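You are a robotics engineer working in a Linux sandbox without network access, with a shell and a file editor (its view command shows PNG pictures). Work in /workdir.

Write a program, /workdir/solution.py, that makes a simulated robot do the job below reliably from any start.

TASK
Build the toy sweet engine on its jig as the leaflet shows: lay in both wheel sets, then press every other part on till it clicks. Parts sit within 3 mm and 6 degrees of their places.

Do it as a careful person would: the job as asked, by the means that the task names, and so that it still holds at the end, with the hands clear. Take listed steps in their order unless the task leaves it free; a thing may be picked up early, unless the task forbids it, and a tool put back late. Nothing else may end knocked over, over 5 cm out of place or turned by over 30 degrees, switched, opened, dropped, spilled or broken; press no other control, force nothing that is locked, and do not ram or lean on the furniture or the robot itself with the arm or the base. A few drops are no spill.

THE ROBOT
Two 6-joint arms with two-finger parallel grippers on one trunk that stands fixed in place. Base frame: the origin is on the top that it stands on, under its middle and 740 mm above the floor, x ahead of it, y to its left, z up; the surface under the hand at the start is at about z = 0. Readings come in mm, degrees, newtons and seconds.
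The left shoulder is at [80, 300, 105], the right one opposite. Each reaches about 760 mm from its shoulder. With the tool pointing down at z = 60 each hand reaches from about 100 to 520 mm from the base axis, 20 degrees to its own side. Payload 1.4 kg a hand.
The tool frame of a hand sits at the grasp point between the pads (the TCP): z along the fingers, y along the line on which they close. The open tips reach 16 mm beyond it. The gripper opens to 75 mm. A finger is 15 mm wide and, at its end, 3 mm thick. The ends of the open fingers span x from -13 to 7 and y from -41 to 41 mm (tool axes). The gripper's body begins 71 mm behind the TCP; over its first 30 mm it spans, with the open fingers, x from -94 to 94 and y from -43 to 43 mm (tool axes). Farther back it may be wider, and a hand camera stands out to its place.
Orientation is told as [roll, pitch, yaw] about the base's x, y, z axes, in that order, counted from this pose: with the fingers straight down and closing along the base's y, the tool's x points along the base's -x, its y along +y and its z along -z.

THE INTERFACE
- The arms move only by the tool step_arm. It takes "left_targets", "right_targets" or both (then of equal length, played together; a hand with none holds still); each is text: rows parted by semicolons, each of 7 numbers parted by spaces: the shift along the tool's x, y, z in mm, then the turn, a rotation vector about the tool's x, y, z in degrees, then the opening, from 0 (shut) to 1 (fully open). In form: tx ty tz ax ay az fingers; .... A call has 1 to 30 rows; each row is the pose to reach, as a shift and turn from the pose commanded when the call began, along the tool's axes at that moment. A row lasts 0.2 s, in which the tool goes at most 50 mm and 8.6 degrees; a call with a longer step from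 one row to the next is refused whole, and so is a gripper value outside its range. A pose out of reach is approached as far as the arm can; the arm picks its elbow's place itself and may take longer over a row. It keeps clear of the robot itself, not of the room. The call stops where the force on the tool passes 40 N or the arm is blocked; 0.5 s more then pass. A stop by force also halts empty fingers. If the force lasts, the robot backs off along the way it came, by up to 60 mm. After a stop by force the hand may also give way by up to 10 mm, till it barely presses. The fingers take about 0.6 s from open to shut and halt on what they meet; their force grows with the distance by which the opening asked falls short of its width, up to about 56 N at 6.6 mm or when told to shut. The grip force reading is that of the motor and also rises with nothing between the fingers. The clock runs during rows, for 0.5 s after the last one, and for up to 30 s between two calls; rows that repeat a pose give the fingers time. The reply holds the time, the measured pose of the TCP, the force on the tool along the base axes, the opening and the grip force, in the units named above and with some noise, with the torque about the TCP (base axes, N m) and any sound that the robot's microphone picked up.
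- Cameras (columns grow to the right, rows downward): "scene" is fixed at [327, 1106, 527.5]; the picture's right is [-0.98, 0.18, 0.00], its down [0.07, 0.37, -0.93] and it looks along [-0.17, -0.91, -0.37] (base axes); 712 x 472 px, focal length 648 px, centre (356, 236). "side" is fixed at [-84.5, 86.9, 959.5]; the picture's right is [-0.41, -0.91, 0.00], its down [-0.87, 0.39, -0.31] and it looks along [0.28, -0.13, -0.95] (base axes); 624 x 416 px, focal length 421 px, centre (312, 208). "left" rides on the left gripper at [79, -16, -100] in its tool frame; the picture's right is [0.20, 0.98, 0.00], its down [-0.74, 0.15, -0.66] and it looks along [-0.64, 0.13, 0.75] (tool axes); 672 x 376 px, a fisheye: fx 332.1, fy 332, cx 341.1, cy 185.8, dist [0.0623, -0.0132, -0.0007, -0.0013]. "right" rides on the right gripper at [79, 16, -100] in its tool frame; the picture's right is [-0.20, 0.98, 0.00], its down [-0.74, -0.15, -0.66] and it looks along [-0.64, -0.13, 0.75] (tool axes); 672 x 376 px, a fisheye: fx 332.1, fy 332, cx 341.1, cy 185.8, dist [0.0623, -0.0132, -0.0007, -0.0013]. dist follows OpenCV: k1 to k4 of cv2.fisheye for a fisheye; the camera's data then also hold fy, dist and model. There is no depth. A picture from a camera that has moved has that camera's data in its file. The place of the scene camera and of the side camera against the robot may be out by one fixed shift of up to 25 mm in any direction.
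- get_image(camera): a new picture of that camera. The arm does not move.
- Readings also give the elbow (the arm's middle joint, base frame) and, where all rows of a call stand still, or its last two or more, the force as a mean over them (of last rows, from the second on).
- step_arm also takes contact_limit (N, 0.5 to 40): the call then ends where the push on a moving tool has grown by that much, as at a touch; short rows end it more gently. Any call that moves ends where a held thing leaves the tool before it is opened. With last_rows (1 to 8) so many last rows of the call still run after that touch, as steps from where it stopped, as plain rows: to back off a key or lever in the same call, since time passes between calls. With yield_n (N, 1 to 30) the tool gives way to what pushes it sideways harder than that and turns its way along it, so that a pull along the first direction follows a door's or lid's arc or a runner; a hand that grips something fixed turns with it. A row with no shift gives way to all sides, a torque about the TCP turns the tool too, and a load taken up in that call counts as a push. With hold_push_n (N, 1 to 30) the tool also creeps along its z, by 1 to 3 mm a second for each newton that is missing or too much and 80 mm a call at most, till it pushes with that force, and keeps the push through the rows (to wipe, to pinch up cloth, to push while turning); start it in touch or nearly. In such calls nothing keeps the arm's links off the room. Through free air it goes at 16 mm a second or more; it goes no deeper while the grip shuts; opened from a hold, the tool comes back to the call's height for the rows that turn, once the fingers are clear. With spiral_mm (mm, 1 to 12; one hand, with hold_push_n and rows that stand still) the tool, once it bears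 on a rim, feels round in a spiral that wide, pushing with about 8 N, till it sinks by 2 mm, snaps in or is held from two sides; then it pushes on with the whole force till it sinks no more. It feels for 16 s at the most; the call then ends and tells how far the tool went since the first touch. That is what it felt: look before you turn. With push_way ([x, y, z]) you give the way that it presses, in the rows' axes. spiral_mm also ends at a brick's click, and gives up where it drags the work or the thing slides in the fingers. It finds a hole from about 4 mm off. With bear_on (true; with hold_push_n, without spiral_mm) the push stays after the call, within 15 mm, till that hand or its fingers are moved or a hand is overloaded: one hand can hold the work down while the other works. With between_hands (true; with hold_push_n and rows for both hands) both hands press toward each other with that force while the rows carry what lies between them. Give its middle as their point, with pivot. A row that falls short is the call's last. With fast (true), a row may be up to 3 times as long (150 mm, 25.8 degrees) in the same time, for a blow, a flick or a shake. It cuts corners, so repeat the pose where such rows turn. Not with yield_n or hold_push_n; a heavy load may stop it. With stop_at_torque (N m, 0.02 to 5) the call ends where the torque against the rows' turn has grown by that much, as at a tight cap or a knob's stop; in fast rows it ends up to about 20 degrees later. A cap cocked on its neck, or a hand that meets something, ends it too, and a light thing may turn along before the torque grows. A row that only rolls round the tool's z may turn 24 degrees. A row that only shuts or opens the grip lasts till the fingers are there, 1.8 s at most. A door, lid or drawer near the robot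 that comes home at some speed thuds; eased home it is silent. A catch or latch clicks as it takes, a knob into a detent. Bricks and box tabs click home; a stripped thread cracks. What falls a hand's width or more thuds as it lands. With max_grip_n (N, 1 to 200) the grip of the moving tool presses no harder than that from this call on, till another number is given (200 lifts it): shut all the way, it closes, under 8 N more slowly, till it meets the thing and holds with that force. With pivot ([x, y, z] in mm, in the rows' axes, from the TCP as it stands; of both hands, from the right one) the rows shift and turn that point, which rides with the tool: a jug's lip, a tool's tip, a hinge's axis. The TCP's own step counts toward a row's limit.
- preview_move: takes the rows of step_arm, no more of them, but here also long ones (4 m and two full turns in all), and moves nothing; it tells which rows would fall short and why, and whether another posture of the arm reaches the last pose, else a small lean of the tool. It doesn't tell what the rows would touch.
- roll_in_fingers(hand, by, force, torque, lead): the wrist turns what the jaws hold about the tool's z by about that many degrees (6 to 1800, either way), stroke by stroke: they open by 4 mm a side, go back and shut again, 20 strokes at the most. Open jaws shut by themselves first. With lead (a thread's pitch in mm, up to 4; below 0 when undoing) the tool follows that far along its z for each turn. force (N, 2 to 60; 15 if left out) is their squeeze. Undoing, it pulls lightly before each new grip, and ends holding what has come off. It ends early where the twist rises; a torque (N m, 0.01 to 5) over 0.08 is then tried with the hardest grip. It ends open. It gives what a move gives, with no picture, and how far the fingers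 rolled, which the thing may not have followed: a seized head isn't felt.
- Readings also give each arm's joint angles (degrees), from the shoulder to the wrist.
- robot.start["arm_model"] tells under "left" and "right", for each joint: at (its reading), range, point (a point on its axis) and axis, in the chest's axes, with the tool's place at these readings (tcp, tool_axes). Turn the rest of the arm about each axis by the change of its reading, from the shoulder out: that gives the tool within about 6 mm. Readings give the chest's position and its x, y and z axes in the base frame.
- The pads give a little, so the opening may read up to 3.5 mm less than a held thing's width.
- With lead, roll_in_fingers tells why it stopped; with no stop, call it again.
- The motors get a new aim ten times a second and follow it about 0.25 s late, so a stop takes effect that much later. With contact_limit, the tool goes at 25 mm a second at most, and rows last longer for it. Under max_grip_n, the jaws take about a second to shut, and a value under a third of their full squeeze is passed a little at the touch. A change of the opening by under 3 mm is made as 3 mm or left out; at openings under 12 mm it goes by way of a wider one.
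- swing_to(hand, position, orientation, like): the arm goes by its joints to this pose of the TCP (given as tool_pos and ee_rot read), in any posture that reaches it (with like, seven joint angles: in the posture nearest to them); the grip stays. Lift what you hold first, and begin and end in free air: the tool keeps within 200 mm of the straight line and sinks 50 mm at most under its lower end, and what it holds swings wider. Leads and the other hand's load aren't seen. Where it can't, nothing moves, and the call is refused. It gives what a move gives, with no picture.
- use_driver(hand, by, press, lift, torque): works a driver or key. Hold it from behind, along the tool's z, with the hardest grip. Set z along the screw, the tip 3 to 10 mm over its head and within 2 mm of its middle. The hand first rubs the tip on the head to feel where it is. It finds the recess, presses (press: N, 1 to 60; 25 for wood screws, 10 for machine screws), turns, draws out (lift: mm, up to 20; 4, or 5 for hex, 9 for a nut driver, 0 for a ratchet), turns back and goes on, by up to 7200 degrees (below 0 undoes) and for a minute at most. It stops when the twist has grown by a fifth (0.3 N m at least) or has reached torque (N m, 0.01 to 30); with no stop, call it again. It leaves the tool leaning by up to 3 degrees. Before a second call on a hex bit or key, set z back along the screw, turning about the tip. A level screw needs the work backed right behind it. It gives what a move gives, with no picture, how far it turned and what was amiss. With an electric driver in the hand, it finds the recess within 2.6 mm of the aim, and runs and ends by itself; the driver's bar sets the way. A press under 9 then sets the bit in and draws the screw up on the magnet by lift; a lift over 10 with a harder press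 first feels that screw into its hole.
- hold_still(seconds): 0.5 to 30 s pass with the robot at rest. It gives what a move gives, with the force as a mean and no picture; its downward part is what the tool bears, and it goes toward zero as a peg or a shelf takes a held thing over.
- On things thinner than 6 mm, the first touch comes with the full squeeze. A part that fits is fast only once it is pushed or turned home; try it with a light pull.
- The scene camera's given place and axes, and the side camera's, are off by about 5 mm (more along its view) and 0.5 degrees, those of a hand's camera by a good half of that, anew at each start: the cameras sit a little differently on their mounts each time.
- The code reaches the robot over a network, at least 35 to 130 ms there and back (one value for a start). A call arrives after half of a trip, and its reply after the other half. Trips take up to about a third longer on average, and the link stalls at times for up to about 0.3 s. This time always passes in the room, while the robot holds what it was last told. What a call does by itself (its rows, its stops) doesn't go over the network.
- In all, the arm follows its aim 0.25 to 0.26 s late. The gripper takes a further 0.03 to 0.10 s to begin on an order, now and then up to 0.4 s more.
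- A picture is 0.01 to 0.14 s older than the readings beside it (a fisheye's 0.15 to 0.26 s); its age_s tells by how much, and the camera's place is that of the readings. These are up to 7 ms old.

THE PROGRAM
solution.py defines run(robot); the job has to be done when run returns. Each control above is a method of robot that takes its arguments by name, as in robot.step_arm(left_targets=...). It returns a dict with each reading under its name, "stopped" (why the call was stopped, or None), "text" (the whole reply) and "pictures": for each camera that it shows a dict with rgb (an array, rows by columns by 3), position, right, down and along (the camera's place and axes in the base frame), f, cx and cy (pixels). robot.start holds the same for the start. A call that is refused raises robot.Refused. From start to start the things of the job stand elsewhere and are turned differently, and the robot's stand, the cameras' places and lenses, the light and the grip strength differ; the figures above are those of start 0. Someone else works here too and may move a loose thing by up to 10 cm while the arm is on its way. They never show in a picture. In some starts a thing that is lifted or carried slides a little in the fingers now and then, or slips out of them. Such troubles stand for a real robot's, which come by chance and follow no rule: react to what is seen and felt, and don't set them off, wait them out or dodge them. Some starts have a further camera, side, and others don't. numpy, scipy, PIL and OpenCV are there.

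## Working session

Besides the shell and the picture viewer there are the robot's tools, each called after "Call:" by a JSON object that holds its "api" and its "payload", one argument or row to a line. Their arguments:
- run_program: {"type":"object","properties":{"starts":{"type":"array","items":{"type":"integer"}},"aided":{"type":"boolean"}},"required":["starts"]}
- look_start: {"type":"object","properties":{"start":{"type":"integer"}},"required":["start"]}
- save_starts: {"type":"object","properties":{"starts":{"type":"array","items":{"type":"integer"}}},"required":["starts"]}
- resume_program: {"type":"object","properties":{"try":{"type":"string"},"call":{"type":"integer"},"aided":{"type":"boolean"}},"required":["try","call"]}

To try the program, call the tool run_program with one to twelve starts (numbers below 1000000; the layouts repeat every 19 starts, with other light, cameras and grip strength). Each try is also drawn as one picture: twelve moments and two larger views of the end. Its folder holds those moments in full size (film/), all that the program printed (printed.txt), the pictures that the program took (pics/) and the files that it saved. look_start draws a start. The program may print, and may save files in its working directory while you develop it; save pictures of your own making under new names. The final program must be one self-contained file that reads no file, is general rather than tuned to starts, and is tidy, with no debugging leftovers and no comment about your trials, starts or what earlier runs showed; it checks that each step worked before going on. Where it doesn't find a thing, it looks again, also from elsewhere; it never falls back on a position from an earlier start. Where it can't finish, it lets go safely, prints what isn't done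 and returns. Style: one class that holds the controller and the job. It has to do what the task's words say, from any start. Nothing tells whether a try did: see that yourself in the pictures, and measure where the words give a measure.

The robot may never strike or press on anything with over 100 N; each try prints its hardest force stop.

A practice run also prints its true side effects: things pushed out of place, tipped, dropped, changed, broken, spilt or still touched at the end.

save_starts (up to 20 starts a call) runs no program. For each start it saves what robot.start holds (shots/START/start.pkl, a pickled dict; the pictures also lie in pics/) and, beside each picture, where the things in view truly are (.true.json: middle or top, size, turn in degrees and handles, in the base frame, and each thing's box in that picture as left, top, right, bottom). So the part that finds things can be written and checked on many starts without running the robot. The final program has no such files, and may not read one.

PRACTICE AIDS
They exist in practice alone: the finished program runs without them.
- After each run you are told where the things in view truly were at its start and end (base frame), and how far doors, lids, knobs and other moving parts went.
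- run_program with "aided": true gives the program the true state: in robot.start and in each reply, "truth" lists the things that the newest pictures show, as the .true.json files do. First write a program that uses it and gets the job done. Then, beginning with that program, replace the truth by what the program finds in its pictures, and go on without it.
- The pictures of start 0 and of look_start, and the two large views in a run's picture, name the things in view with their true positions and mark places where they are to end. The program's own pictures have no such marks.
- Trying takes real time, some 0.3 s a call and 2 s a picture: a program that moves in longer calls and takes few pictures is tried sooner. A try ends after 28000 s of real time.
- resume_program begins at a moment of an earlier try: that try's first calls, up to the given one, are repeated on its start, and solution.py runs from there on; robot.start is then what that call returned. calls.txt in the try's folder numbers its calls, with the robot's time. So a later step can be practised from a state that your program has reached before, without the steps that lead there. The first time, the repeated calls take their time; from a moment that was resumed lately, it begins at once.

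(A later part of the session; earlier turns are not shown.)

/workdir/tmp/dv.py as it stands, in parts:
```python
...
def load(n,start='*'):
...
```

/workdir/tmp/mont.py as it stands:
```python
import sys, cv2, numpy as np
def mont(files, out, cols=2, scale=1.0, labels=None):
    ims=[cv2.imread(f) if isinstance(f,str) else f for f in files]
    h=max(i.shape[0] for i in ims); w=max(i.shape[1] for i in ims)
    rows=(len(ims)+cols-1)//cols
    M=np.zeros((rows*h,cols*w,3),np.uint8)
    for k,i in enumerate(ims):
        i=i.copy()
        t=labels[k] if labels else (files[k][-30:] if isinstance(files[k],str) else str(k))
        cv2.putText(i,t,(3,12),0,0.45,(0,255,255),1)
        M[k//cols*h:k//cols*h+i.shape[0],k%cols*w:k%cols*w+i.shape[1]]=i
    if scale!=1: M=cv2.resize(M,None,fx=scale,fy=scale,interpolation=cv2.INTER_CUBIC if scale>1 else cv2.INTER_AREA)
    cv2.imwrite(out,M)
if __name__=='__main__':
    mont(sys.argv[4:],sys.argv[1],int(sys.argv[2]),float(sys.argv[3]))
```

```bash
cd /workdir && cat src/dev.py tmp/dv.py tmp/dry.py tmp/ed.py tmp/full.py; ls runs; df -h /workdir | tail -1; du -sh runs
```

```text
# ================================================================ development harness
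import pickle, time, zlib, traceback
np.set_printoptions(suppress=True, linewidth=220, precision=2)
TRUE = {'engine deck': 'deck', 'cab roof': 'roof', 'engine cab': 'cab', 'coal bunker': 'bunker', 'sweet-filled boiler': 'boiler',
        'engine chimney': 'chimney', 'steam dome': 'dome', 'wheel set': 'wheels', 'engine chassis': 'chassis'}


class Tap:
    def __init__(s, robot):
        s.stops = []
        s.robot, s.start, s.Refused, s.n, s.pics, s.log, s.truth, s.last = robot, robot.start, robot.Refused, 0, 0, [], [], None

    def __getattr__(s, name):
        def call(**k):
            r = getattr(s.robot, name)(**k); s.n += 1
            if name == 'get_image':
                s.pics += 1; s.truth = r.get('truth', []); s.picture = r['pictures'][k['camera']]
            else:
                s.log.append((s.n, name, k, {a: b for a, b in r.items() if a not in ('pictures', 'truth')}))
                if name != 'preview_move': s.last = r
                odd = {a: b for a, b in r.items() if b and not a.startswith(('left_', 'right_', 'chest', 'time_s', 'text', 'pictures', 'truth', 'taken', 'stopped in', 'stops so')) and 'joints allow' not in a}
                if odd and name != 'preview_move': print('   #%d' % s.n, odd)
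                if r.get('stopped'): s.stops.append('#%d %s' % (s.n, str(r['stopped'])[:40]))
                if name == 'preview_move' and 'fall short' in r['text']: print('   #%d preview:' % s.n, r['text'][:160].replace('\n', ' '))
            return r
        return call


class Dev(EngineBuilder):
    quiet = seating = False

    def __init__(s, robot):
        s.looks, s.moves, s.t0, s.notes = [], [], time.time(), []
        tap = Tap(robot)
        if len(robot.start.get('pictures') or {}) < 3:
            tap.last = robot.start; tap.start = pickle.load(open('/workdir/shots/0/start.pkl', 'rb'))
        super().__init__(tap)

    def snap(s):
        return copy.deepcopy(dict(state=s.state, covariance=s.covariance, things=s.things, arms=s.arms))

    def look(s, hand, wanted=(), around=None, fingers=False):
        before = s.snap(); t = time.process_time()
        v = super().look(hand, wanted, around, fingers)
        after = s.snap(); del after['covariance']; w, V = np.linalg.eigh(before['covariance']); before['covariance'] = np.linalg.qr((V * np.sqrt(w.clip(0))).T)[1].astype(np.float32)[np.triu_indices(len(w))]
        s.looks.append(dict(n=s.robot.n, hand=hand, wanted=list(wanted), around=around, fingers=fingers, picture={k: x for k, x in s.robot.picture.items() if k != 'rgb'}, truth=s.robot.truth, before=before, after=after))
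        if not s.quiet:
            print('  look %d #%d %s %.1fs' % (len(s.looks) - 1, s.robot.n, hand[0], time.process_time() - t),
                  ' '.join('%s:%.2f%s' % (n[:5], f.presence, '' if f.shown > .55 else '(%.1f)' % f.shown) for n, f in v.fits.items()),
                  '| new', [n for n in s.things if n not in before['things'] or not np.allclose(before['things'][n].anchor, s.things[n].anchor)])
        return v

    def send(s, hand, aims, **k):
        a = s.arms[hand]; b = (a.q.copy(), a.aim.copy(), a.friction.copy())
        r = super().send(hand, aims, **k)
        s.moves.append((s.robot.n, hand, b, np.array(aims), __import__('sys')._getframe(1).f_code.co_name, k, a.q.copy(), a.aim.copy(), a.force))
        return r

    def off(s, name, tag=''):
        k = PARTS[name]; seat = s.frame(k.base) @ k.seat; T = s.frame(name)
        e = min((untwist(inv(seat @ y) @ T) for y in symmetries(k, np.eye(4))), key=lambda e: norm(e[3:])); h = s.things[name].parent
        print('   #%d %s %s off' % (s.robot.n, name, tag), e, *(('F', s.robot.last[h + '_force'], 'gap', s.arms[h].gap, 'aim-q', s.arms[h].aim - s.arms[h].q) if h in HANDS and s.robot.last else ()))
        return e

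    def true(s, name):
        for t in s.robot.truth:
            if t['name'] in TRUE and TRUE[t['name']] in (name.split()[-1], 'chassis' * s.seating): print('      TRUE', t['name'], t['centre'], t['yaw'], t['tilt'])

    def settle(s, hand, target, weights, tolerance, tries=6):
        n = s.robot.n; e0 = untwist(inv(shift(*target()[:3, 3])) @ target() @ inv(s.tool(hand)) @ shift(*target()[:3, 3]))
        r = super().settle(hand, target, weights, tolerance, tries); print('   settle', e0, '->', untwist(inv(shift(*target()[:3, 3])) @ target() @ inv(s.tool(hand)) @ shift(*target()[:3, 3])), 'in', r) if r else 0; return r

    def plan(s, name, *a, **k):
        t = time.process_time(); m = super().plan(name, *a, **k)
        print('  PLAN', name, 'face', s.things[name].face, '%.1fs' % (time.process_time() - t), m and (m.hand, 'w', m.hold.width, 'tilt %.0f' % tilt_of(m.hold.pose), 'pick tilt %.0f' % tilt_of(s.frame(name) @ m.hold.pose), 'to face', m.face, m.pose[:3, 3].round(), 'cost %.1f' % m.cost))
        return m

    def press(s, hand, force, depth):
        n = s.held(hand)[0]; super().press(hand, force, depth); s.off(n, 'pressed %d' % force)

    def sink(s, hand, depth):
        n = s.held(hand)[0]
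        if s.seating: s.off(n, 'READY')
        super().sink(hand, depth)

    def seat(s, move):
        s.seating = True; s.current = move; s.checkpoint('seat ' + move.name)
        try: super().seat(move); s.off(move.name, 'SEATED'); s.true(move.name)
        finally: s.seating = False

    def take(s, move):
        s.seating = False; super().take(move)
        print('   #%d in hand' % s.robot.n, untwist(s.in_hand(move) @ move.hold.pose), 'gap', s.arms[move.hand].gap, s.robot.last[move.hand + '_gripper_force'])

    def put(s, move, careful=True):
        super().put(move, careful); print('   #%d put' % s.robot.n, careful, 'face', s.things[move.name].face, s.middle(move.name)); s.true(move.name)

    def advance(s, name):
        s.checkpoint('advance ' + name); super().advance(name)

    def let_go(s, move):
        s.notes.append('#%d %s: %s' % (s.robot.n, move.name, __import__('sys').exc_info()[1])); print('   MISHAP', s.notes[-1]); s.true(move.name); super().let_go(move)

    def track(s, view):
        for t in s.robot.truth:
            if t['name'] == 'engine chassis' and t['tilt'] > 3 and not any('TILT' in n for n in s.notes): s.notes.append('#%d TILT' % s.robot.n)
        return super().track(view)

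    def allow_slide(s, view, name):
        c = s.covariance[s.block[name], s.block[name]][0, 0]; super().allow_slide(view, name)
        if s.covariance[s.block[name], s.block[name]][0, 0] > c + 1: print('   #%d SLIDE' % s.robot.n, name)

    def report(s):
        for n, t in s.things.items():
            T = s.frame(n); print('   %-13s on %-8s face %d merit %.2f doubts %d' % (n, t.parent, t.face, t.merit, t.doubts), carry(T, SHAPES[n].centre).round(1), 'yaw %.1f' % np.degrees(np.arctan2(T[1, 0], T[0, 0])))
        for h in HANDS: print('   ', h, {k: v.round(2).tolist() for k, v in vars(s.errors(h)).items() if k != 'wander'}, '\n      fric', s.arms[h].friction.T.round(2).tolist(), 'stic', s.arms[h].stiction)

    def begin(s):
        super().begin(); s.report()

    def find(s, name):
        s.notes.append('#%d find %s' % (s.robot.n, name)); print('   FIND', name); super().find(name)

    def make_room(s, name):
        s.notes.append('#%d room %s' % (s.robot.n, name)); print('   ROOM', name); return super().make_room(name)

    def checkpoint(s, tag):
        d = s.snap(); d['votes'] = np.packbits(s.votes); d['extra'] = {k: v for k, v in vars(s).items() if k in ('clicks', 'current')}
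        pickle.dump(d, open('cp_%d.pkl' % s.robot.n, 'wb')); print('== checkpoint', tag, 'call', s.robot.n, 'real %.0fs' % (time.time() - s.t0))

    def restore(s, path):
        s.robot.n = int(path.split('_')[-1][:-4])
        d = pickle.load(open(path, 'rb')); s.votes = np.unpackbits(d.pop('votes'))[:s.votes.size].reshape(s.votes.shape).astype(bool); vars(s).update(d.pop('extra')); vars(s).update(d)

    def dump(s):
        pickle.dump(dict(looks=s.looks, moves=s.moves, calls=s.robot.log, votes=np.packbits(s.votes)), open('log.pkl', 'wb'))
        print('calls', s.robot.n, 'pictures', s.robot.pics, 'real %.0fs cpu %.0fs' % (time.time() - s.t0, time.process_time()))


def run(robot):
    b = Dev(robot)
    try:
        experiment(b)
    except Exception:
        traceback.print_exc(file=__import__('sys').stdout)
    b.dump(); print('NOTES', b.notes[:14], b.robot.stops[:6])
import sys; sys.path[:0]=['/workdir','/workdir/tmp']
import pickle,glob,copy,time
import core
from core import *
from mont import mont
np.set_printoptions(suppress=True,linewidth=220,precision=2)
class Pic(dict):
    def __missing__(s,k):
        if k=='rgb': return cv2.imread(s['file'])[:,:,::-1].copy()
        raise KeyError(k)
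def folder(n,start='*'): return glob.glob('/workdir/runs/%03d_start%s'%(n,start))[0]
def load(n,start='*'):
    d=folder(n,start); G=pickle.load(open(d+'/log.pkl','rb'))
    files=sorted(glob.glob(d+'/pics/*.png'),key=lambda f:int(f.split('/')[-1].split('_')[0]))[-len(G['looks']):]
    for L,f in zip(G['looks'],files):
        assert L['hand'] in f
        if 'rgb' not in L['picture']:
            L['picture']=Pic(L['picture'],file=f); k=len(L['before']['state']); R=np.zeros((k,k)); R[np.triu_indices(k)]=L['before']['covariance']
            L['before']['covariance']=L['after']['covariance']=R.T@R
    G['at']={L['n']:L for L in G['looks']}
    return G
class Fake:
    Refused=ValueError
    def __init__(s): s.start=pickle.load(open('/workdir/shots/0/start.pkl','rb')); s.picture=None
    def get_image(s,camera): return {'pictures':{camera:s.picture}}
def builder(snap=None):
    b=EngineBuilder(Fake())
    if snap: vars(b).update(copy.deepcopy(snap))
    return b
def redo(L,b=None,wanted=None):
    if b is None: b=builder(L['before'])
    b.robot.picture=L['picture']
    return b,b.look(L['hand'],L['wanted'] if wanted is None else wanted,L['around'],L['fingers'])
def overlay(L,b=None,Z=2,gamma=.7,crop=None):
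    b=b or builder(L['after']); V=prepare(L['picture'],None)
    im=cv2.resize((255*(L['picture']['rgb'][:,:,::-1]/255.)**gamma).astype(np.uint8),None,fx=Z,fy=Z,interpolation=cv2.INTER_CUBIC)
    for t in b.things.values(): t.doubts=0
    it=b.scenery(L['hand'])
    for k in range(len(it)-1):
        e=outline(V,it[k],it[:k]+it[k+1:])
        for (u,v),p in zip(project(V.lens,carry(it[k][1],e.points)),e.plain): cv2.circle(im,(int((u+.5)*Z*4-2),int((v+.5)*Z*4-2)),2,(0,255,0) if p else (255,0,255),-1,cv2.LINE_AA,2)
    if crop: im=im[int(crop[1]*Z):int(crop[3]*Z),int(crop[0]*Z):int(crop[2]*Z)]
    return np.ascontiguousarray(im)
def show(n,start,idx,cols=3,Z=1,**k):
    G=load(n,start); mont([overlay(G['at'][i],Z=Z,**k) for i in idx],'/workdir/tmp/a.png',cols,1,[str(i) for i in idx])
def heightmap(b,f='/workdir/tmp/b.png'):
    H=b.free_space()[2]; im=cv2.applyColorMap((np.sqrt(H.clip(0,280)/280)*255).astype(np.uint8),cv2.COLORMAP_JET); im[H<0]=255
    cv2.imwrite(f,cv2.resize(np.ascontiguousarray(im[::-1,::-1]),None,fx=1.6,fy=1.6,interpolation=cv2.INTER_NEAREST))
def edges(L,name,b=None,Z=6,half=50):
    b=b or builder(L['after']); V=prepare(L['picture'],None); V.hand=L['hand']
    for t in b.things.values(): t.doubts=0
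    f=b.fit(V,[name])[name]; m=SHAPES[name]; e=outline(V,(m,f.pose),b.scenery(V.hand,[name]))
    px=project(V.lens,carry(f.pose,e.points)); off,sure=find_edges(V,e,px,2)
    c=project(V.lens,carry(f.pose,m.centre)); half=max(18,1.2*m.radius*332/norm(carry(f.pose,m.centre))); Z=240/half
    M=np.array([[Z,0,240-Z*c[0]],[0,Z,240-Z*c[1]]]); im=cv2.warpAffine((255*(L['picture']['rgb'][:,:,::-1]/255.)**.7).astype(np.uint8),M,(480,480),flags=cv2.INTER_CUBIC)
    for p,a,o,s,pl in zip(px,e.across,off,sure,e.plain):
        A=M[:,:2]@p+M[:,2]; B=A+Z*o*a
        cv2.line(im,tuple(A.astype(int)),tuple(B.astype(int)),(0,int(255*s),int(255*(1-s))),1); cv2.circle(im,tuple(A.astype(int)),1,(255,255,0) if pl else (255,255,255),-1)
    cv2.putText(im,'%s ov %.2f found %.2f shown %.2f merit %.2f'%(name,f.presence,f.found,f.shown,f.merit),(3,470),0,.5,(255,255,255),1)
    return im
def cp(n,start='*',call=None):
    f=sorted(glob.glob(folder(n,start)+'/cp_%s.pkl'%(call or '*')),key=lambda f:int(f.split('_')[-1][:-4]))[0]
    d=pickle.load(open(f,'rb')); b=builder(); b.votes=np.unpackbits(d.pop('votes'))[:b.votes.size].reshape(b.votes.shape).astype(bool); d.pop('extra'); vars(b).update(d); return b
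def dry(b,verbose=True):
    tot=[]
    for n,k in PARTS.items():
        if n not in b.things: print('  MISSING',n); b.place(n,k.base,k.seat,SEATED); continue
        s=''
        for hop in range(7):
            t=time.time(); m=b.plan(n)
            if m is None: s+=' NONE'; break
            s+=' | %s w%d pick%.0f c%.1f'%(m.hand[0],m.hold.width,tilt_of(b.frame(n)@m.hold.pose)*np.sign(-(b.frame(n)@m.hold.pose)[2,0]),m.cost)
            T=m.pose@m.hold.pose; s+=' %s%.0f'%('SEAT' if m.face is None else 'f%d(%d,%d)'%(m.face,*m.pose[:2,3]),tilt_of(T)*np.sign(-T[2,0]))
            if m.face is None: break
            P=m.pose; R=P@inv(setting_down(k,k.faces[m.face],m.hold).pose); b.place(n,None,R@k.faces[m.face],NUDGED,m.face)
        tot.append(hop+1); b.place(n,k.base,k.seat,SEATED)
        if verbose or 'NONE' in s or hop>2: print('  %-12s'%n,s)
    return tot
def plot(series,xl,yl,title='',W=520,H=380):
    im=np.full((H,W,3),255,np.uint8); f=lambda x,y:(int((x-xl[0])/(xl[1]-xl[0])*W),int(H-(y-yl[0])/(yl[1]-yl[0])*H))
    for x in np.arange(np.ceil(xl[0]/xl[2])*xl[2],xl[1],xl[2]): cv2.line(im,f(x,yl[0]),f(x,yl[1]),(220,)*3); cv2.putText(im,'%g'%round(x,3),(f(x,0)[0],H-3),0,.35,(0,0,0))
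    for y in np.arange(np.ceil(yl[0]/yl[2])*yl[2],yl[1],yl[2]): cv2.line(im,f(xl[0],y),f(xl[1],y),(220,)*3); cv2.putText(im,'%g'%round(y,3),(2,f(0,y)[1]),0,.35,(0,0,0))
    for (X,Y),c in zip(series,[(200,0,0),(0,0,220),(0,150,0),(0,150,200),(150,0,150),(0,0,0)]):
        for x,y in zip(X,Y): cv2.circle(im,f(x,y),2,c,-1)
    cv2.putText(im,title,(40,14),0,.5,(0,0,0)); cv2.rectangle(im,(0,0),(W-1,H-1),(0,0,0)); return im
def labelim(V):
    t=np.vstack([TINTS*1.4,[[255,0,255]]*4]).clip(0,255).astype(np.uint8); t[BLACK]=0; t[GREY]=(120,140,160)
    return np.ascontiguousarray(t[V.labels][:,:,::-1])
from dv import *
import io,contextlib
def first(st):
    for d in sorted(glob.glob('/workdir/runs/*_start%d'%st))[::-1]:
        n=int(d.split('/')[-1][:3]); c=[int(f.split('_')[-1][:-4]) for f in glob.glob(d+'/cp_*.pkl')]
        if n>15 and c and min(c)<100: return cp(n,st)
def one(st):
    o=io.StringIO()
    with contextlib.redirect_stdout(o):
        b=first(st)
        if b: print(st,dry(b,False))
    return o.getvalue()
if __name__=='__main__':
    from multiprocessing import Pool
    print(''.join(Pool(2).map(one,eval(sys.argv[1]) if sys.argv[1:] else range(19))))
def sub(p,*pairs):
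    p='/workdir/src/'+p; s=open(p).read()
    for a,b in zip(pairs[::2],pairs[1::2]):
        assert s.count(a)==1,(s.count(a),a)
        s=s.replace(a,b)
    open(p,'w').write(s)
def cut(p,start,end,new):
    p='/workdir/src/'+p; s=open(p).read(); assert s.count(start)==1,(s.count(start),start)
    i=s.index(start); j=s.index(end,i+len(start)) if end else len(s)
    open(p,'w').write(s[:i]+new+s[j:])


def experiment(b):
    b.build(); b.report(); print(' ' * 2400); print(b.missing())
002_start0
003_start9
004_start9
005_start10
006_start9
007_start9
008_start9
009_start9
010_start9
011_start9
012_start9
013_start3
013_start9
014_start9
015_start0
015_start11
015_start3
015_start4
016_start0
016_start3
016_start4
017_start0
017_start1
017_start10
017_start12
017_start13
017_start14
017_start2
017_start3
017_start5
017_start6
017_start7
017_start8
/dev/vda        252G  3.1G   79G   4% /
1.6G	runs
```

```bash
cd /workdir && grep -v "^  look" runs/017_start7/printed.txt | cut -c1-260 | sed -n 1,70p
```

```text
   deck          on None     face 0 merit 0.89 doubts 0 [301.  -93.3   7.4] yaw 96.0
   boiler        on None     face 1 merit 0.77 doubts 0 [148.8 -97.7  14.9] yaw 158.8
   bunker        on None     face 1 merit 0.67 doubts 0 [ 265.7 -202.4   10.4] yaw -135.5
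   cab           on None     face 1 merit 0.81 doubts 0 [363.3  33.4  16. ] yaw -92.5
   roof          on None     face 0 merit 0.90 doubts 0 [150.   11.1   6.5] yaw 83.1
   dome          on None     face 1 merit 0.77 doubts 0 [156.5 187.6   7.6] yaw -94.9
   jig           on None     face 0 merit 0.88 doubts 0 [267.7 107.8  10.4] yaw -94.9
   chassis       on jig      face 0 merit 0.81 doubts 0 [268.1 112.3  24.1] yaw -95.0
   front wheels  on None     face 0 merit 0.66 doubts 0 [168.3 236.   14. ] yaw 73.6
   chimney       on None     face 1 merit 0.69 doubts 0 [331.6 161.8   8.8] yaw 25.9
   rear wheels   on None     face 0 merit 0.69 doubts 0 [427.  258.3  13.9] yaw 111.3
    left {'offset': [0.22, 0.06, 0.2, -1.87, 1.36, 1.7], 'flex': [0.0, 0.06, -0.02, 0.61, 0.66, 0.08], 'play': [0.17, -0.01, 0.0, 0.15, 0.07, 0.31], 'stand': [-0.7, 2.35, 0.98, 0.09, -0.76, 0.0], 'camera': [1.2, -1.9, -5.14, -0.02, 0.12, -0.05]} 
      fric [[0.46, 0.2, 0.39, 0.57, 0.86, 0.91], [0.16, 0.15, 0.14, 0.14, 0.16, 0.16], [0.0, -0.02, -0.06, -0.06, -0.0, -0.0], [-0.09, 0.09, -0.29, 0.09, -0.06, -0.19]] stic [0.15 0.15 0.15 0.15 0.15 0.15]
    right {'offset': [-0.22, 0.57, 0.05, -1.25, -0.15, 2.03], 'flex': [0.0, 0.07, 0.06, 0.24, 0.61, 0.23], 'play': [0.13, -0.01, 0.0, 0.08, 0.06, 0.31], 'stand': [0.26, -0.96, 1.93, 0.16, -1.17, -0.0], 'camera': [-0.65, -0.15, -1.2, 0.05, 0.16, 0.02]} 
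      fric [[0.21, 0.23, 0.36, 0.6, 0.84, 0.82], [0.16, 0.21, 0.16, 0.1, 0.19, 0.16], [0.0, -0.02, -0.02, -0.01, -0.02, -0.0], [0.07, 0.12, -0.06, 0.02, 0.04, 0.11]] stic [0.15 0.15 0.15 0.15 0.15 0.15]
== checkpoint advance front wheels call 75 real 152s
  PLAN front wheels face 0 0.2s ('left', 'w', 49, 'tilt 0', 'pick tilt 0', 'to face', None, array([271., 145.,  22.]), 'cost 1.1')
   #83 {'left hand out of reach, approached as far as the arm can': "row 3 (row 3: the arm would meet the robot's body; short by 6.0 mm and 0.0 degrees)"}
   #86 {'left hand out of reach, approached as far as the arm can': "row 1 (row 1: the arm would meet the robot's body; short by 12.0 mm and 1.0 degrees)"}
   settle [ -0.92   1.8  -13.04   0.33   0.3    0.25] -> [ -0.67   1.79 -12.72   0.37   0.19   0.48] in 1
   #88 {'left hand out of reach, approached as far as the arm can': "row 2 (row 2: the arm would meet the robot's body; short by 8.0 mm and 0.0 degrees)"}
   #91 {'left hand out of reach, approached as far as the arm can': "row 1 (row 1: the arm would meet the robot's body; short by 16.0 mm and 1.0 degrees)"}
   #93 {'left hand out of reach, approached as far as the arm can': "row 1 (row 1: the arm would meet the robot's body; short by 16.0 mm and 1.0 degrees)"}
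   #95 {'left hand out of reach, approached as far as the arm can': "row 1 (row 1: the arm would meet the robot's body; short by 17.0 mm and 1.0 degrees)"}
   #97 {'left hand out of reach, approached as far as the arm can': "row 1 (row 1: the arm would meet the robot's body; short by 15.0 mm and 1.0 degrees)"}
   #99 {'left hand out of reach, approached as far as the arm can': "row 1 (row 1: the arm would meet the robot's body; short by 17.0 mm and 1.0 degrees)"}
   #101 {'left hand out of reach, approached as far as the arm can': "row 1 (row 1: the arm would meet the robot's body; short by 18.0 mm and 1.0 degrees)"}
   settle [ -0.8    0.32 -36.27  -0.1    0.3   -0.6 ] -> [ -1.65   2.18 -33.78   0.36   0.43  -0.43] in 6
   MISHAP #102 front wheels: the fingers do not get round it
      TRUE wheel set [162.0, 235.0, 14.0] -106.0 11
      TRUE wheel set [420.0, 258.0, 14.0] -68.0 11
front wheels: the fingers do not get round it
== checkpoint advance front wheels call 104 real 170s
  PLAN front wheels face 0 0.2s ('left', 'w', 49, 'tilt 0', 'pick tilt 0', 'to face', None, array([271., 145.,  22.]), 'cost 1.4')
   #105 preview: left hand would fall short: row 19, 20 (row 19: the arm would meet the robot's body; short by 31.0 mm and 0.0 degrees; no clear posture reaches the last pose fr
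  PLAN front wheels face 0 0.2s ('left', 'w', 49, 'tilt 15', 'pick tilt 15', 'to face', None, array([271., 145.,  22.]), 'cost 2.7')
   settle [-0.74  0.67 -1.85 -0.25 -0.04  0.08] -> [-0.16  0.69  0.24 -1.09 -0.7   0.68] in 1
   #119 in hand [ 1.03  0.02 -0.2  -0.52 -0.97 -1.06] gap 48.3 29.1
== checkpoint seat front wheels call 119 real 188s
   settle [-1.05  0.06 -0.67 -0.24 -0.46 -0.15] -> [ 0.4   0.2  -0.69 -0.38 -0.53  0.24] in 2
   settle [ 0.58  0.62 -0.56 -0.27 -0.54  0.48] -> [-0.21  0.15 -0.63 -0.35 -0.57 -0.07] in 1
   settle [-0.96 -0.53 -0.6  -0.34 -0.59 -0.29] -> [ 0.37  0.52 -0.62 -0.42 -0.46  0.35] in 1
   settle [ 1.25  1.53 -0.58 -0.26 -0.47  0.72] -> [ 0.07  0.44 -0.76 -0.32 -0.52 -0.04] in 1
   settle [-0.65 -0.42 -0.41 -0.29 -0.52 -0.26] -> [ 0.06  0.24 -0.74 -0.36 -0.39  0.15] in 2
   #136 front wheels READY off [-0.47 -1.41 14.49 -0.88 -0.02 -0.13] F [0.0, -0.2, -1.7] gap 48.3 aim-q [ 0.02  0.14 -0.31 -0.08 -0.06  0.03]
   #138 front wheels pressed 2 off [-0.53  2.41  0.63  2.42 -0.55 -0.24] F [-3.2, 3.1, 7.5] gap 48.3 aim-q [ 0.18  1.84  0.75 -1.49 -0.21 -0.1 ]
   #142 front wheels SEATED off [0. 0. 0. 0. 0. 0.]
      TRUE wheel set [263.0, 144.0, 22.0] 86.0 11
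      TRUE wheel set [420.0, 258.0, 14.0] -68.0 11
      TRUE engine chassis [262.0, 111.0, 24.0] -94.0 0
== checkpoint advance rear wheels call 143 real 219s
  PLAN rear wheels face 0 0.2s ('left', 'w', 49, 'tilt 5', 'pick tilt 5', 'to face', None, array([264.,  65.,  22.]), 'cost 2.5')
   settle [-0.49  0.55 -2.03  0.09  0.43 -0.05] -> [-0.33  0.41 -0.4   2.28 -0.17 -0.3 ] in 2
   #159 in hand [-0.4  -0.04  0.08 -0.75  2.02  0.56] gap 48.2 28.3
== checkpoint seat rear wheels call 159 real 236s
   settle [ 0.29  0.55 -0.61 -0.96 -0.47 -0.04] -> [-0.48 -0.29 -0.9  -0.82 -0.54 -0.69] in 2
   settle [-1.72 -0.92 -0.63 -1.04 -0.28 -1.01] -> [-0.4  -0.1  -0.81 -1.07 -0.43 -0.55] in 2
   #170 rear wheels READY off [ 1.02  1.12 14.58  0.28  0.21  0.64] F [-3.0, 2.9, -1.7] gap 48.2 aim-q [-0.08 -0.23 -0.24  0.05  0.04 -0.04]
   #171 rear wheels pressed 2 off [-0.73 -0.63  0.33 -1.33  2.05  0.61] F [-2.5, 3.1, 2.5] gap 48.2 aim-q [ 0.01  1.43 -0.3   0.28 -0.13 -0.15]
   #175 rear wheels SEATED off [ 0. -0.  0.  0.  0. -0.]
      TRUE wheel set [263.0, 144.0, 22.0] 85.0 11
      TRUE wheel set [259.0, 65.0, 22.0] -93.0 13
      TRUE engine chassis [262.0, 112.0, 24.0] -94.0 1
== checkpoint advance deck call 176 real 257s
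  PLAN deck face 0 0.3s None
   ROOM deck
  PLAN deck face 0 0.5s None
  PLAN deck face 0 0.6s None
  PLAN deck face 0 0.5s None
  PLAN deck face 0 0.5s None
```

```bash
cd /workdir && grep -v "^  look" runs/017_start0/printed.txt | cut -c1-260 | sed -n 14,60p; grep -n "PARTS = \|KINDS" -A16 src/b_models.py | cut -c1-200 | tail -50
```

```text
    right {'offset': [0.55, -0.06, 0.02, -0.47, -0.69, 1.34], 'flex': [-0.0, 0.06, -0.0, 0.22, 0.48, 0.04], 'play': [0.14, 0.0, -0.01, 0.09, 0.09, 0.28], 'stand': [-5.66, -4.58, -0.01, 0.06, -0.72, 0.0], 'camera': [-3.31, 2.04, -3.42, -0.24, 0.13, 0.13]} 
      fric [[0.34, 0.23, 0.5, 0.62, 0.82, 0.69], [0.16, 0.12, 0.17, 0.11, 0.18, 0.16], [0.0, -0.02, -0.02, -0.04, -0.02, 0.0], [-0.0, 0.08, -0.05, -0.08, -0.09, -0.05]] stic [0.15 0.15 0.15 0.15 0.15 0.15]
== checkpoint advance front wheels call 74 real 160s
  PLAN front wheels face 0 0.6s ('left', 'w', 28, 'tilt 0', 'pick tilt 0', 'to face', 0, array([350., 160.,  14.]), 'cost 9.5')
   #75 preview: left hand would fall short: row 14 (row 14: the arm would meet the robot's body; short by 20.0 mm and 0.0 degrees; no clear posture reaches the last pose from h
  PLAN front wheels face 0 0.5s ('left', 'w', 28, 'tilt 15', 'pick tilt 15', 'to face', 0, array([350., 160.,  14.]), 'cost 9.5')
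   #76 preview: left hand would fall short: row 13, 14 (row 13: the arm would meet the robot's body; short by 6.0 mm and 0.0 degrees; no clear posture reaches the last pose fro
  PLAN front wheels face 0 0.6s ('left', 'w', 28, 'tilt 30', 'pick tilt 30', 'to face', 0, array([ 130., -130.,   14.]), 'cost 9.6')
   #77 preview: left hand would fall short: row 14 (row 14: the arm would meet the robot's body; short by 22.0 mm and 0.0 degrees; no clear posture reaches the last pose from h
  PLAN front wheels face 0 0.6s ('left', 'w', 28, 'tilt 0', 'pick tilt 0', 'to face', 0, array([350., 160.,  14.]), 'cost 9.6')
   #78 preview: left hand would fall short: row 21 (row 21: the arm would meet the robot's body; short by 19.0 mm and 0.0 degrees; no clear posture reaches the last pose from h
  PLAN front wheels face 0 0.7s ('left', 'w', 49, 'tilt 25', 'pick tilt 25', 'to face', 0, array([350., 160.,  14.]), 'cost 9.7')
   #79 preview: left hand would fall short: row 16 (row 16: the arm would meet the robot's body; short by 8.0 mm and 0.0 degrees; no clear posture reaches the last pose from he
  PLAN front wheels face 0 0.7s ('left', 'w', 28, 'tilt 0', 'pick tilt 0', 'to face', 0, array([350., 160.,  14.]), 'cost 9.9')
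   #80 preview: left hand would fall short: row 20, 21 (row 20: the arm would meet the robot's body; short by 4.0 mm and 0.0 degrees; no clear posture reaches the last pose fro
  PLAN front wheels face 0 0.6s ('left', 'w', 28, 'tilt 15', 'pick tilt 15', 'to face', 0, array([350., 160.,  14.]), 'cost 10.1')
   #81 preview: left hand would fall short: row 20, 21 (row 20: the arm would meet the robot's body; short by 15.0 mm and 0.0 degrees; no clear posture reaches the last pose fr
  PLAN front wheels face 0 0.6s ('left', 'w', 28, 'tilt 15', 'pick tilt 15', 'to face', 0, array([350., 160.,  14.]), 'cost 10.2')
   #82 preview: left hand would fall short: row 21 (row 21: the arm would meet the robot's body; short by 27.0 mm and 0.0 degrees; no clear posture reaches the last pose from h
  PLAN front wheels face 0 0.6s ('left', 'w', 28, 'tilt 30', 'pick tilt 30', 'to face', 0, array([ 130., -130.,   14.]), 'cost 10.3')
   #83 preview: left hand would fall short: row 15, 16 (row 15: the arm would meet the robot's body; short by 14.0 mm and 0.0 degrees; no clear posture reaches the last pose fr
  PLAN front wheels face 0 0.6s ('right', 'w', 28, 'tilt 30', 'pick tilt 30', 'to face', 0, array([ 270., -120.,   14.]), 'cost 10.4')
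   #94 {'right hand out of reach, approached as far as the arm can': 'row 1 (row 1: the arm would meet the other arm; short by 10.0 mm and 1.0 degrees)'}
   #97 {'right hand out of reach, approached as far as the arm can': 'row 1 (row 1: the arm would meet the other arm; short by 25.0 mm and 5.0 degrees)'}
   #98 {'right hand out of reach, approached as far as the arm can': 'row 1 (row 1: the arm would meet the other arm; short by 28.0 mm and 5.0 degrees)'}
   #99 {'right hand out of reach, approached as far as the arm can': 'row 1 (row 1: the arm would meet the other arm; short by 29.0 mm and 6.0 degrees)'}
   #100 {'right hand out of reach, approached as far as the arm can': 'row 1 (row 1: the arm would meet the other arm; short by 31.0 mm and 6.0 degrees)'}
   #101 {'right hand out of reach, approached as far as the arm can': 'row 1 (row 1: the arm would meet the other arm; short by 32.0 mm and 6.0 degrees)'}
   #102 {'right hand out of reach, approached as far as the arm can': 'row 1 (row 1: the arm would meet the other arm; short by 34.0 mm and 6.0 degrees)'}
   settle [ 4.5  16.82 29.55  6.93 -0.81  0.01] -> [ 4.7  16.56 29.8   7.14 -0.89 -0.01] in 6
   #103 {'right hand out of reach, approached as far as the arm can': 'row 1 (row 1: the arm would meet the other arm; short by 11.0 mm and 2.0 degrees)'}
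   #105 {'right hand out of reach, approached as far as the arm can': 'row 1 (row 1: the arm would meet the other arm; short by 15.0 mm and 4.0 degrees)'}
   #106 {'right hand out of reach, approached as far as the arm can': 'row 1 (row 1: the arm would meet the other arm; short by 14.0 mm and 4.0 degrees)'}
   #107 {'right hand out of reach, approached as far as the arm can': 'row 3 (row 3: the arm would meet the other arm; short by 4.0 mm and 0.0 degrees)'}
   #109 {'right hand out of reach, approached as far as the arm can': 'row 1 (row 1: the arm would meet the other arm; short by 12.0 mm and 1.0 degrees)'}
   #111 {'right hand out of reach, approached as far as the arm can': 'row 1 (row 1: the arm would meet the other arm; short by 14.0 mm and 1.0 degrees)'}
   #113 {'right hand out of reach, approached as far as the arm can': 'row 1 (row 1: the arm would meet the other arm; short by 18.0 mm and 2.0 degrees)'}
   settle [ 4.82 19.85  4.11  6.99 -0.83  0.02] -> [-4.31  1.76  3.89  2.57 -0.46  0.77] in 6
   MISHAP #114 front wheels: the fingers do not get round it
      TRUE wheel set [170.0, 264.0, 14.0] -50.0 11
      TRUE wheel set [294.0, 253.0, 14.0] -99.0 11
   #116 {'right hand out of reach, approached as far as the arm can': "row 2 (row 2: the arm would meet the robot's body; short by 7.0 mm and 1.0 degrees)"}
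front wheels: the fingers do not get round it
== checkpoint advance front wheels call 117 real 199s
  PLAN front wheels face 0 0.6s ('left', 'w', 28, 'tilt 30', 'pick tilt 30', 'to face', 0, array([320., 180.,  14.]), 'cost 11.2')
   #119 {'right hand out of reach, approached as far as the arm can': 'row 1 (row 1: the arm would meet the other arm; short by 9.0 mm and 0.0 degrees)'}
   #121 {'right hand out of reach, approached as far as the arm can': 'row 1 (row 1: the arm would meet the other arm; short by 21.0 mm and 0.0 degrees)'}
133:PARTS = {
134-    "front wheels": part(WHEELS, BLUE, 2, "chassis", shift(-40, 0, 21.5), [], *WHEEL_GRIPS),
135-    "rear wheels": part(WHEELS, BLUE, 2, "chassis", shift(40, 0, 21.5), [], *WHEEL_GRIPS),
136-    "deck": part(DECK, RED, 1, "chassis", shift(0, 0, 28), [],
137-                 [("y", 34, (0, 0, 4.5), 2.5)], [("y", 34, (s * 40, 0, 4.5), 2.5) for s in BOTH]),
138-    "boiler": part(BOILER, GREEN, 1, "deck", shift(-29.8, 0, 9), [("x", a) for a in (80, -80, 101, -101)],
139-                   [("y", 29, (0, 0, 22), 7)], [("x", 70, (-1.2, 0, 22), 8), ("z", 39, (-6, 0, 19.4), 7)]),
140-    "cab": part(CAB, BLUE, 2, "deck", shift(25, 0, 9), [("x", 90), ("y", 90)],
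141-                [("y", 32, (0, 0, 35), 8), ("x", 36, (0, 0, 23), 8)], [("z", 52, (0, 10.4, 25.9), 8)]),
142-    "bunker": part(BUNKER, ORANGE, 2, "deck", shift(56, 0, 9), [("y", 90), ("x", 90), ("x", 180)],
143-                   [("y", 32, (0, 0, 13), 4.5)], [("x", 21, (0, 0, 12), 5), ("z", 26, (0, 0, 13.1), 6)]),
144-    "roof": part(ROOF, RED, 2, "cab", shift(0, 0, 46), [("y", 90), ("x", 180)],
145-                 [("y", 38, (0, 0, 4.5), 2.5), ("x", 43, (0, 0, 5), 3)]),
146-    "chimney": part(CHIMNEY, BLACK, 24, "boiler", shift(-22.2, 0, 39), [("x", 81.6), ("x", 180)],
147-                    [("x", 21, (0, 0, 25), 4.5)], [("x", 14, (0, 0, 8), 3), ("z", 27, (0, 0, 13.4), 2)]),
148-    "dome": part(DOME, YELLOW, 24, "boiler", shift(9.9, 0, 39), [("x", 90)],
149-                 [("x", 15, (0, 0, 7), 3)], [("z", 19, (0, 0, 9.5), 4)]),
--
151:KINDS = {"jig": part(shape(*zip([*JIG.colours, *CHASSIS.colours], JIG.solids + CHASSIS.solids)), YELLOW, 1, None, None, [], []), **PARTS}
152-SHAPES = {"chassis": CHASSIS, "jig": JIG, **{name: kind.shape for name, kind in PARTS.items()}}
153-
154-
```

```bash
cd /workdir && cat > tmp/t.py <<'E'
from dv import *
G=load(17,7)
for n,name,k,r in G['calls']:
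    if n in (76,77,78,79,80,81,82,83,105):
        rows=[v for a,v in k.items() if 'targets' in a]
        print(n,name,len(rows[0].split(';')) if rows else k, rows[0].split(';')[-3:] if rows else '')
        print('    ',r['text'][:700].replace('\n',' | ') if name=='preview_move' else (r['left_tool_pos'],r['left_joint angles'],r['left_finger_gap']))
G=load(17,0)
for n,name,k,r in G['calls']:
    if 84<=n<=96:
        rows=[v for a,v in k.items() if 'targets' in a]
        print(n,name,list(k),len(rows[0].split(';')) if rows else k, rows[0].split(';')[-1:] if rows else '')
        print('    ',r['text'][:300].replace('\n',' | ') if name=='preview_move' else (r['right_tool_pos'],r['right_joint angles'],r['left_joint angles']))
E
python3 tmp/t.py
```

```text
76 step_arm 1 ['-0.399 -0.662 -0.701 0.058 -0.000 0.082 0.100']
     ([270.5, 131.9, 100.7], [20.7, -3.2, 0.0, 116.8, 67.3, 75.8, 97.6], 8.2)
77 preview_move 20 ['-88.487 125.705 1.118 -26.553 -1.108 180.217 0.100', '-95.029 122.759 30.690 -26.553 -1.108 180.217 0.100', '-103.932 123.395 59.050 -26.553 -1.108 180.217 0.100']
     every row is in reach
78 preview_move 19 ['-19.706 6.414 6.460 -24.432 -3.591 169.054 0.100', '-26.609 3.748 35.957 -24.432 -3.591 169.054 0.100', '-35.151 4.104 64.392 -24.432 -3.591 169.054 0.100']
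     every row is in reach
79 preview_move 19 ['-84.961 126.233 -12.108 -26.553 -1.108 180.217 0.867', '-93.625 124.937 20.391 -26.553 -1.108 180.217 0.867', '-103.932 123.395 59.050 -26.553 -1.108 180.217 0.867']
     every row is in reach
80 step_arm 25 ['-60.081 131.977 -6.764 -15.301 -5.995 124.010 0.867', '-64.204 133.084 -7.627 -16.398 -5.753 129.776 0.867', '-68.122 133.772 -8.465 -17.542 -5.454 135.534 0.867']
     ([155.9, 219.3, 99.5], [41.4, -21.6, 0.0, 128.0, 75.3, 87.0, -15.3], 64.8)
81 step_arm 11 ['5.481 20.537 18.986 -3.615 2.409 46.727 0.867', '5.767 21.226 35.751 -3.616 2.407 46.727 0.867', '5.767 21.226 35.751 -3.616 2.407 46.727 0.867']
     ([164.0, 240.6, 65.4], [49.0, -27.6, 0.0, 139.3, 70.6, 91.1, -55.8], 64.8)
83 step_arm 5 ['-4.655 -0.396 11.140 0.439 -1.736 -0.223 0.867', '-4.873 -0.370 16.632 0.438 -1.737 -0.223 0.867', '-4.873 -0.370 16.632 0.438 -1.737 -0.223 0.867']
     ([166.0, 238.4, 61.9], [48.6, -27.7, 0.0, 140.1, 69.0, 90.7, -56.4], 64.8)
105 preview_move 20 ['1.340 -6.923 7.554 0.130 4.263 -179.273 0.867', '0.876 -4.895 37.812 0.130 4.263 -179.273 0.867', '0.171 -7.152 67.542 0.130 4.263 -179.273 0.867']
     left hand would fall short: row 19, 20 (row 19: the arm would meet the robot's body; short by 31.0 mm and 0.0 degrees; no clear posture reaches the last pose from here; it does with the tool turned by [-7.0, 13.0, 1.0] degrees about the base axes)
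84 preview_move ['left_targets'] 11 ['245.522 154.010 -200.247 -25.808 -25.807 -78.145 0.100']
     every row is in reach
85 step_arm ['left_targets'] 19 ['249.088 151.171 -204.543 -26.823 -25.550 -79.086 0.100']
     ([242.2, -365.3, 296.1], [-19.8, -24.6, 0.0, 84.9, 85.1, 89.9, 0.1], [-19.6, -25.3, 0.0, 85.1, 85.1, 91.0, 0.0])
86 step_arm ['left_targets'] 1 ['0.588 -1.597 4.360 0.331 0.224 1.047 0.100']
     ([242.3, -365.3, 296.1], [-19.8, -24.6, 0.0, 84.9, 85.1, 89.9, 0.1], [-19.3, -25.3, 0.0, 85.2, 85.1, 91.1, 0.0])
87 preview_move ['right_targets'] 14 ['392.489 546.437 56.560 -31.894 4.121 -51.253 0.100']
     every row is in reach
88 preview_move ['right_targets'] 15 ['183.514 224.796 208.277 -74.941 2.943 -118.537 0.100']
     every row is in reach
89 step_arm ['left_targets'] 1 ['0.431 -0.683 -0.193 0.015 -0.003 0.164 0.100']
     ([242.3, -365.3, 296.1], [-19.8, -24.6, 0.0, 84.9, 85.1, 89.9, 0.1], [-19.3, -25.3, 0.0, 85.2, 85.1, 91.1, 0.0])
90 preview_move ['right_targets'] 14 ['392.489 546.437 56.560 -31.894 4.121 -51.253 0.587']
     every row is in reach
91 step_arm ['right_targets'] 25 ['210.698 462.932 49.701 -18.019 9.450 -47.817 0.587']
     ([260.2, 113.6, 141.1], [67.2, 44.2, 0.0, 38.9, 83.7, 106.5, 32.3], [-19.3, -25.3, 0.0, 85.2, 85.1, 91.1, 0.0])
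92 step_arm ['right_targets'] 9 ['72.133 163.482 74.891 -4.487 -4.686 -8.256 0.587']
     ([150.0, 224.7, 33.1], [83.7, 63.0, 0.0, 29.7, 72.3, 110.4, 38.8], [-19.3, -25.3, 0.0, 85.2, 85.1, 91.1, 0.0])
94 step_arm ['right_targets'] 14 ['-27.317 7.289 -16.133 -4.421 -4.795 1.573 0.587']
     ([150.9, 227.5, 28.6], [83.7, 62.6, 0.0, 31.5, 70.3, 110.4, 38.8], [-19.3, -25.3, 0.0, 85.2, 85.1, 91.1, 0.0])
95 swing_to ['hand', 'position', 'orientation', 'like'] {'hand': 'right', 'position': [150.9, 227.5, 28.6], 'orientation': [-5.9, -24.8, 43.3], 'like': [83.7, 62.6, 0.0, 31.5, 70.3, 110.4, 38.8]} 
     ([150.2, 228.2, 28.1], [83.7, 62.6, 0.0, 31.7, 70.0, 110.4, 38.8], [-19.3, -25.3, 0.0, 85.2, 85.1, 91.1, 0.0])
```

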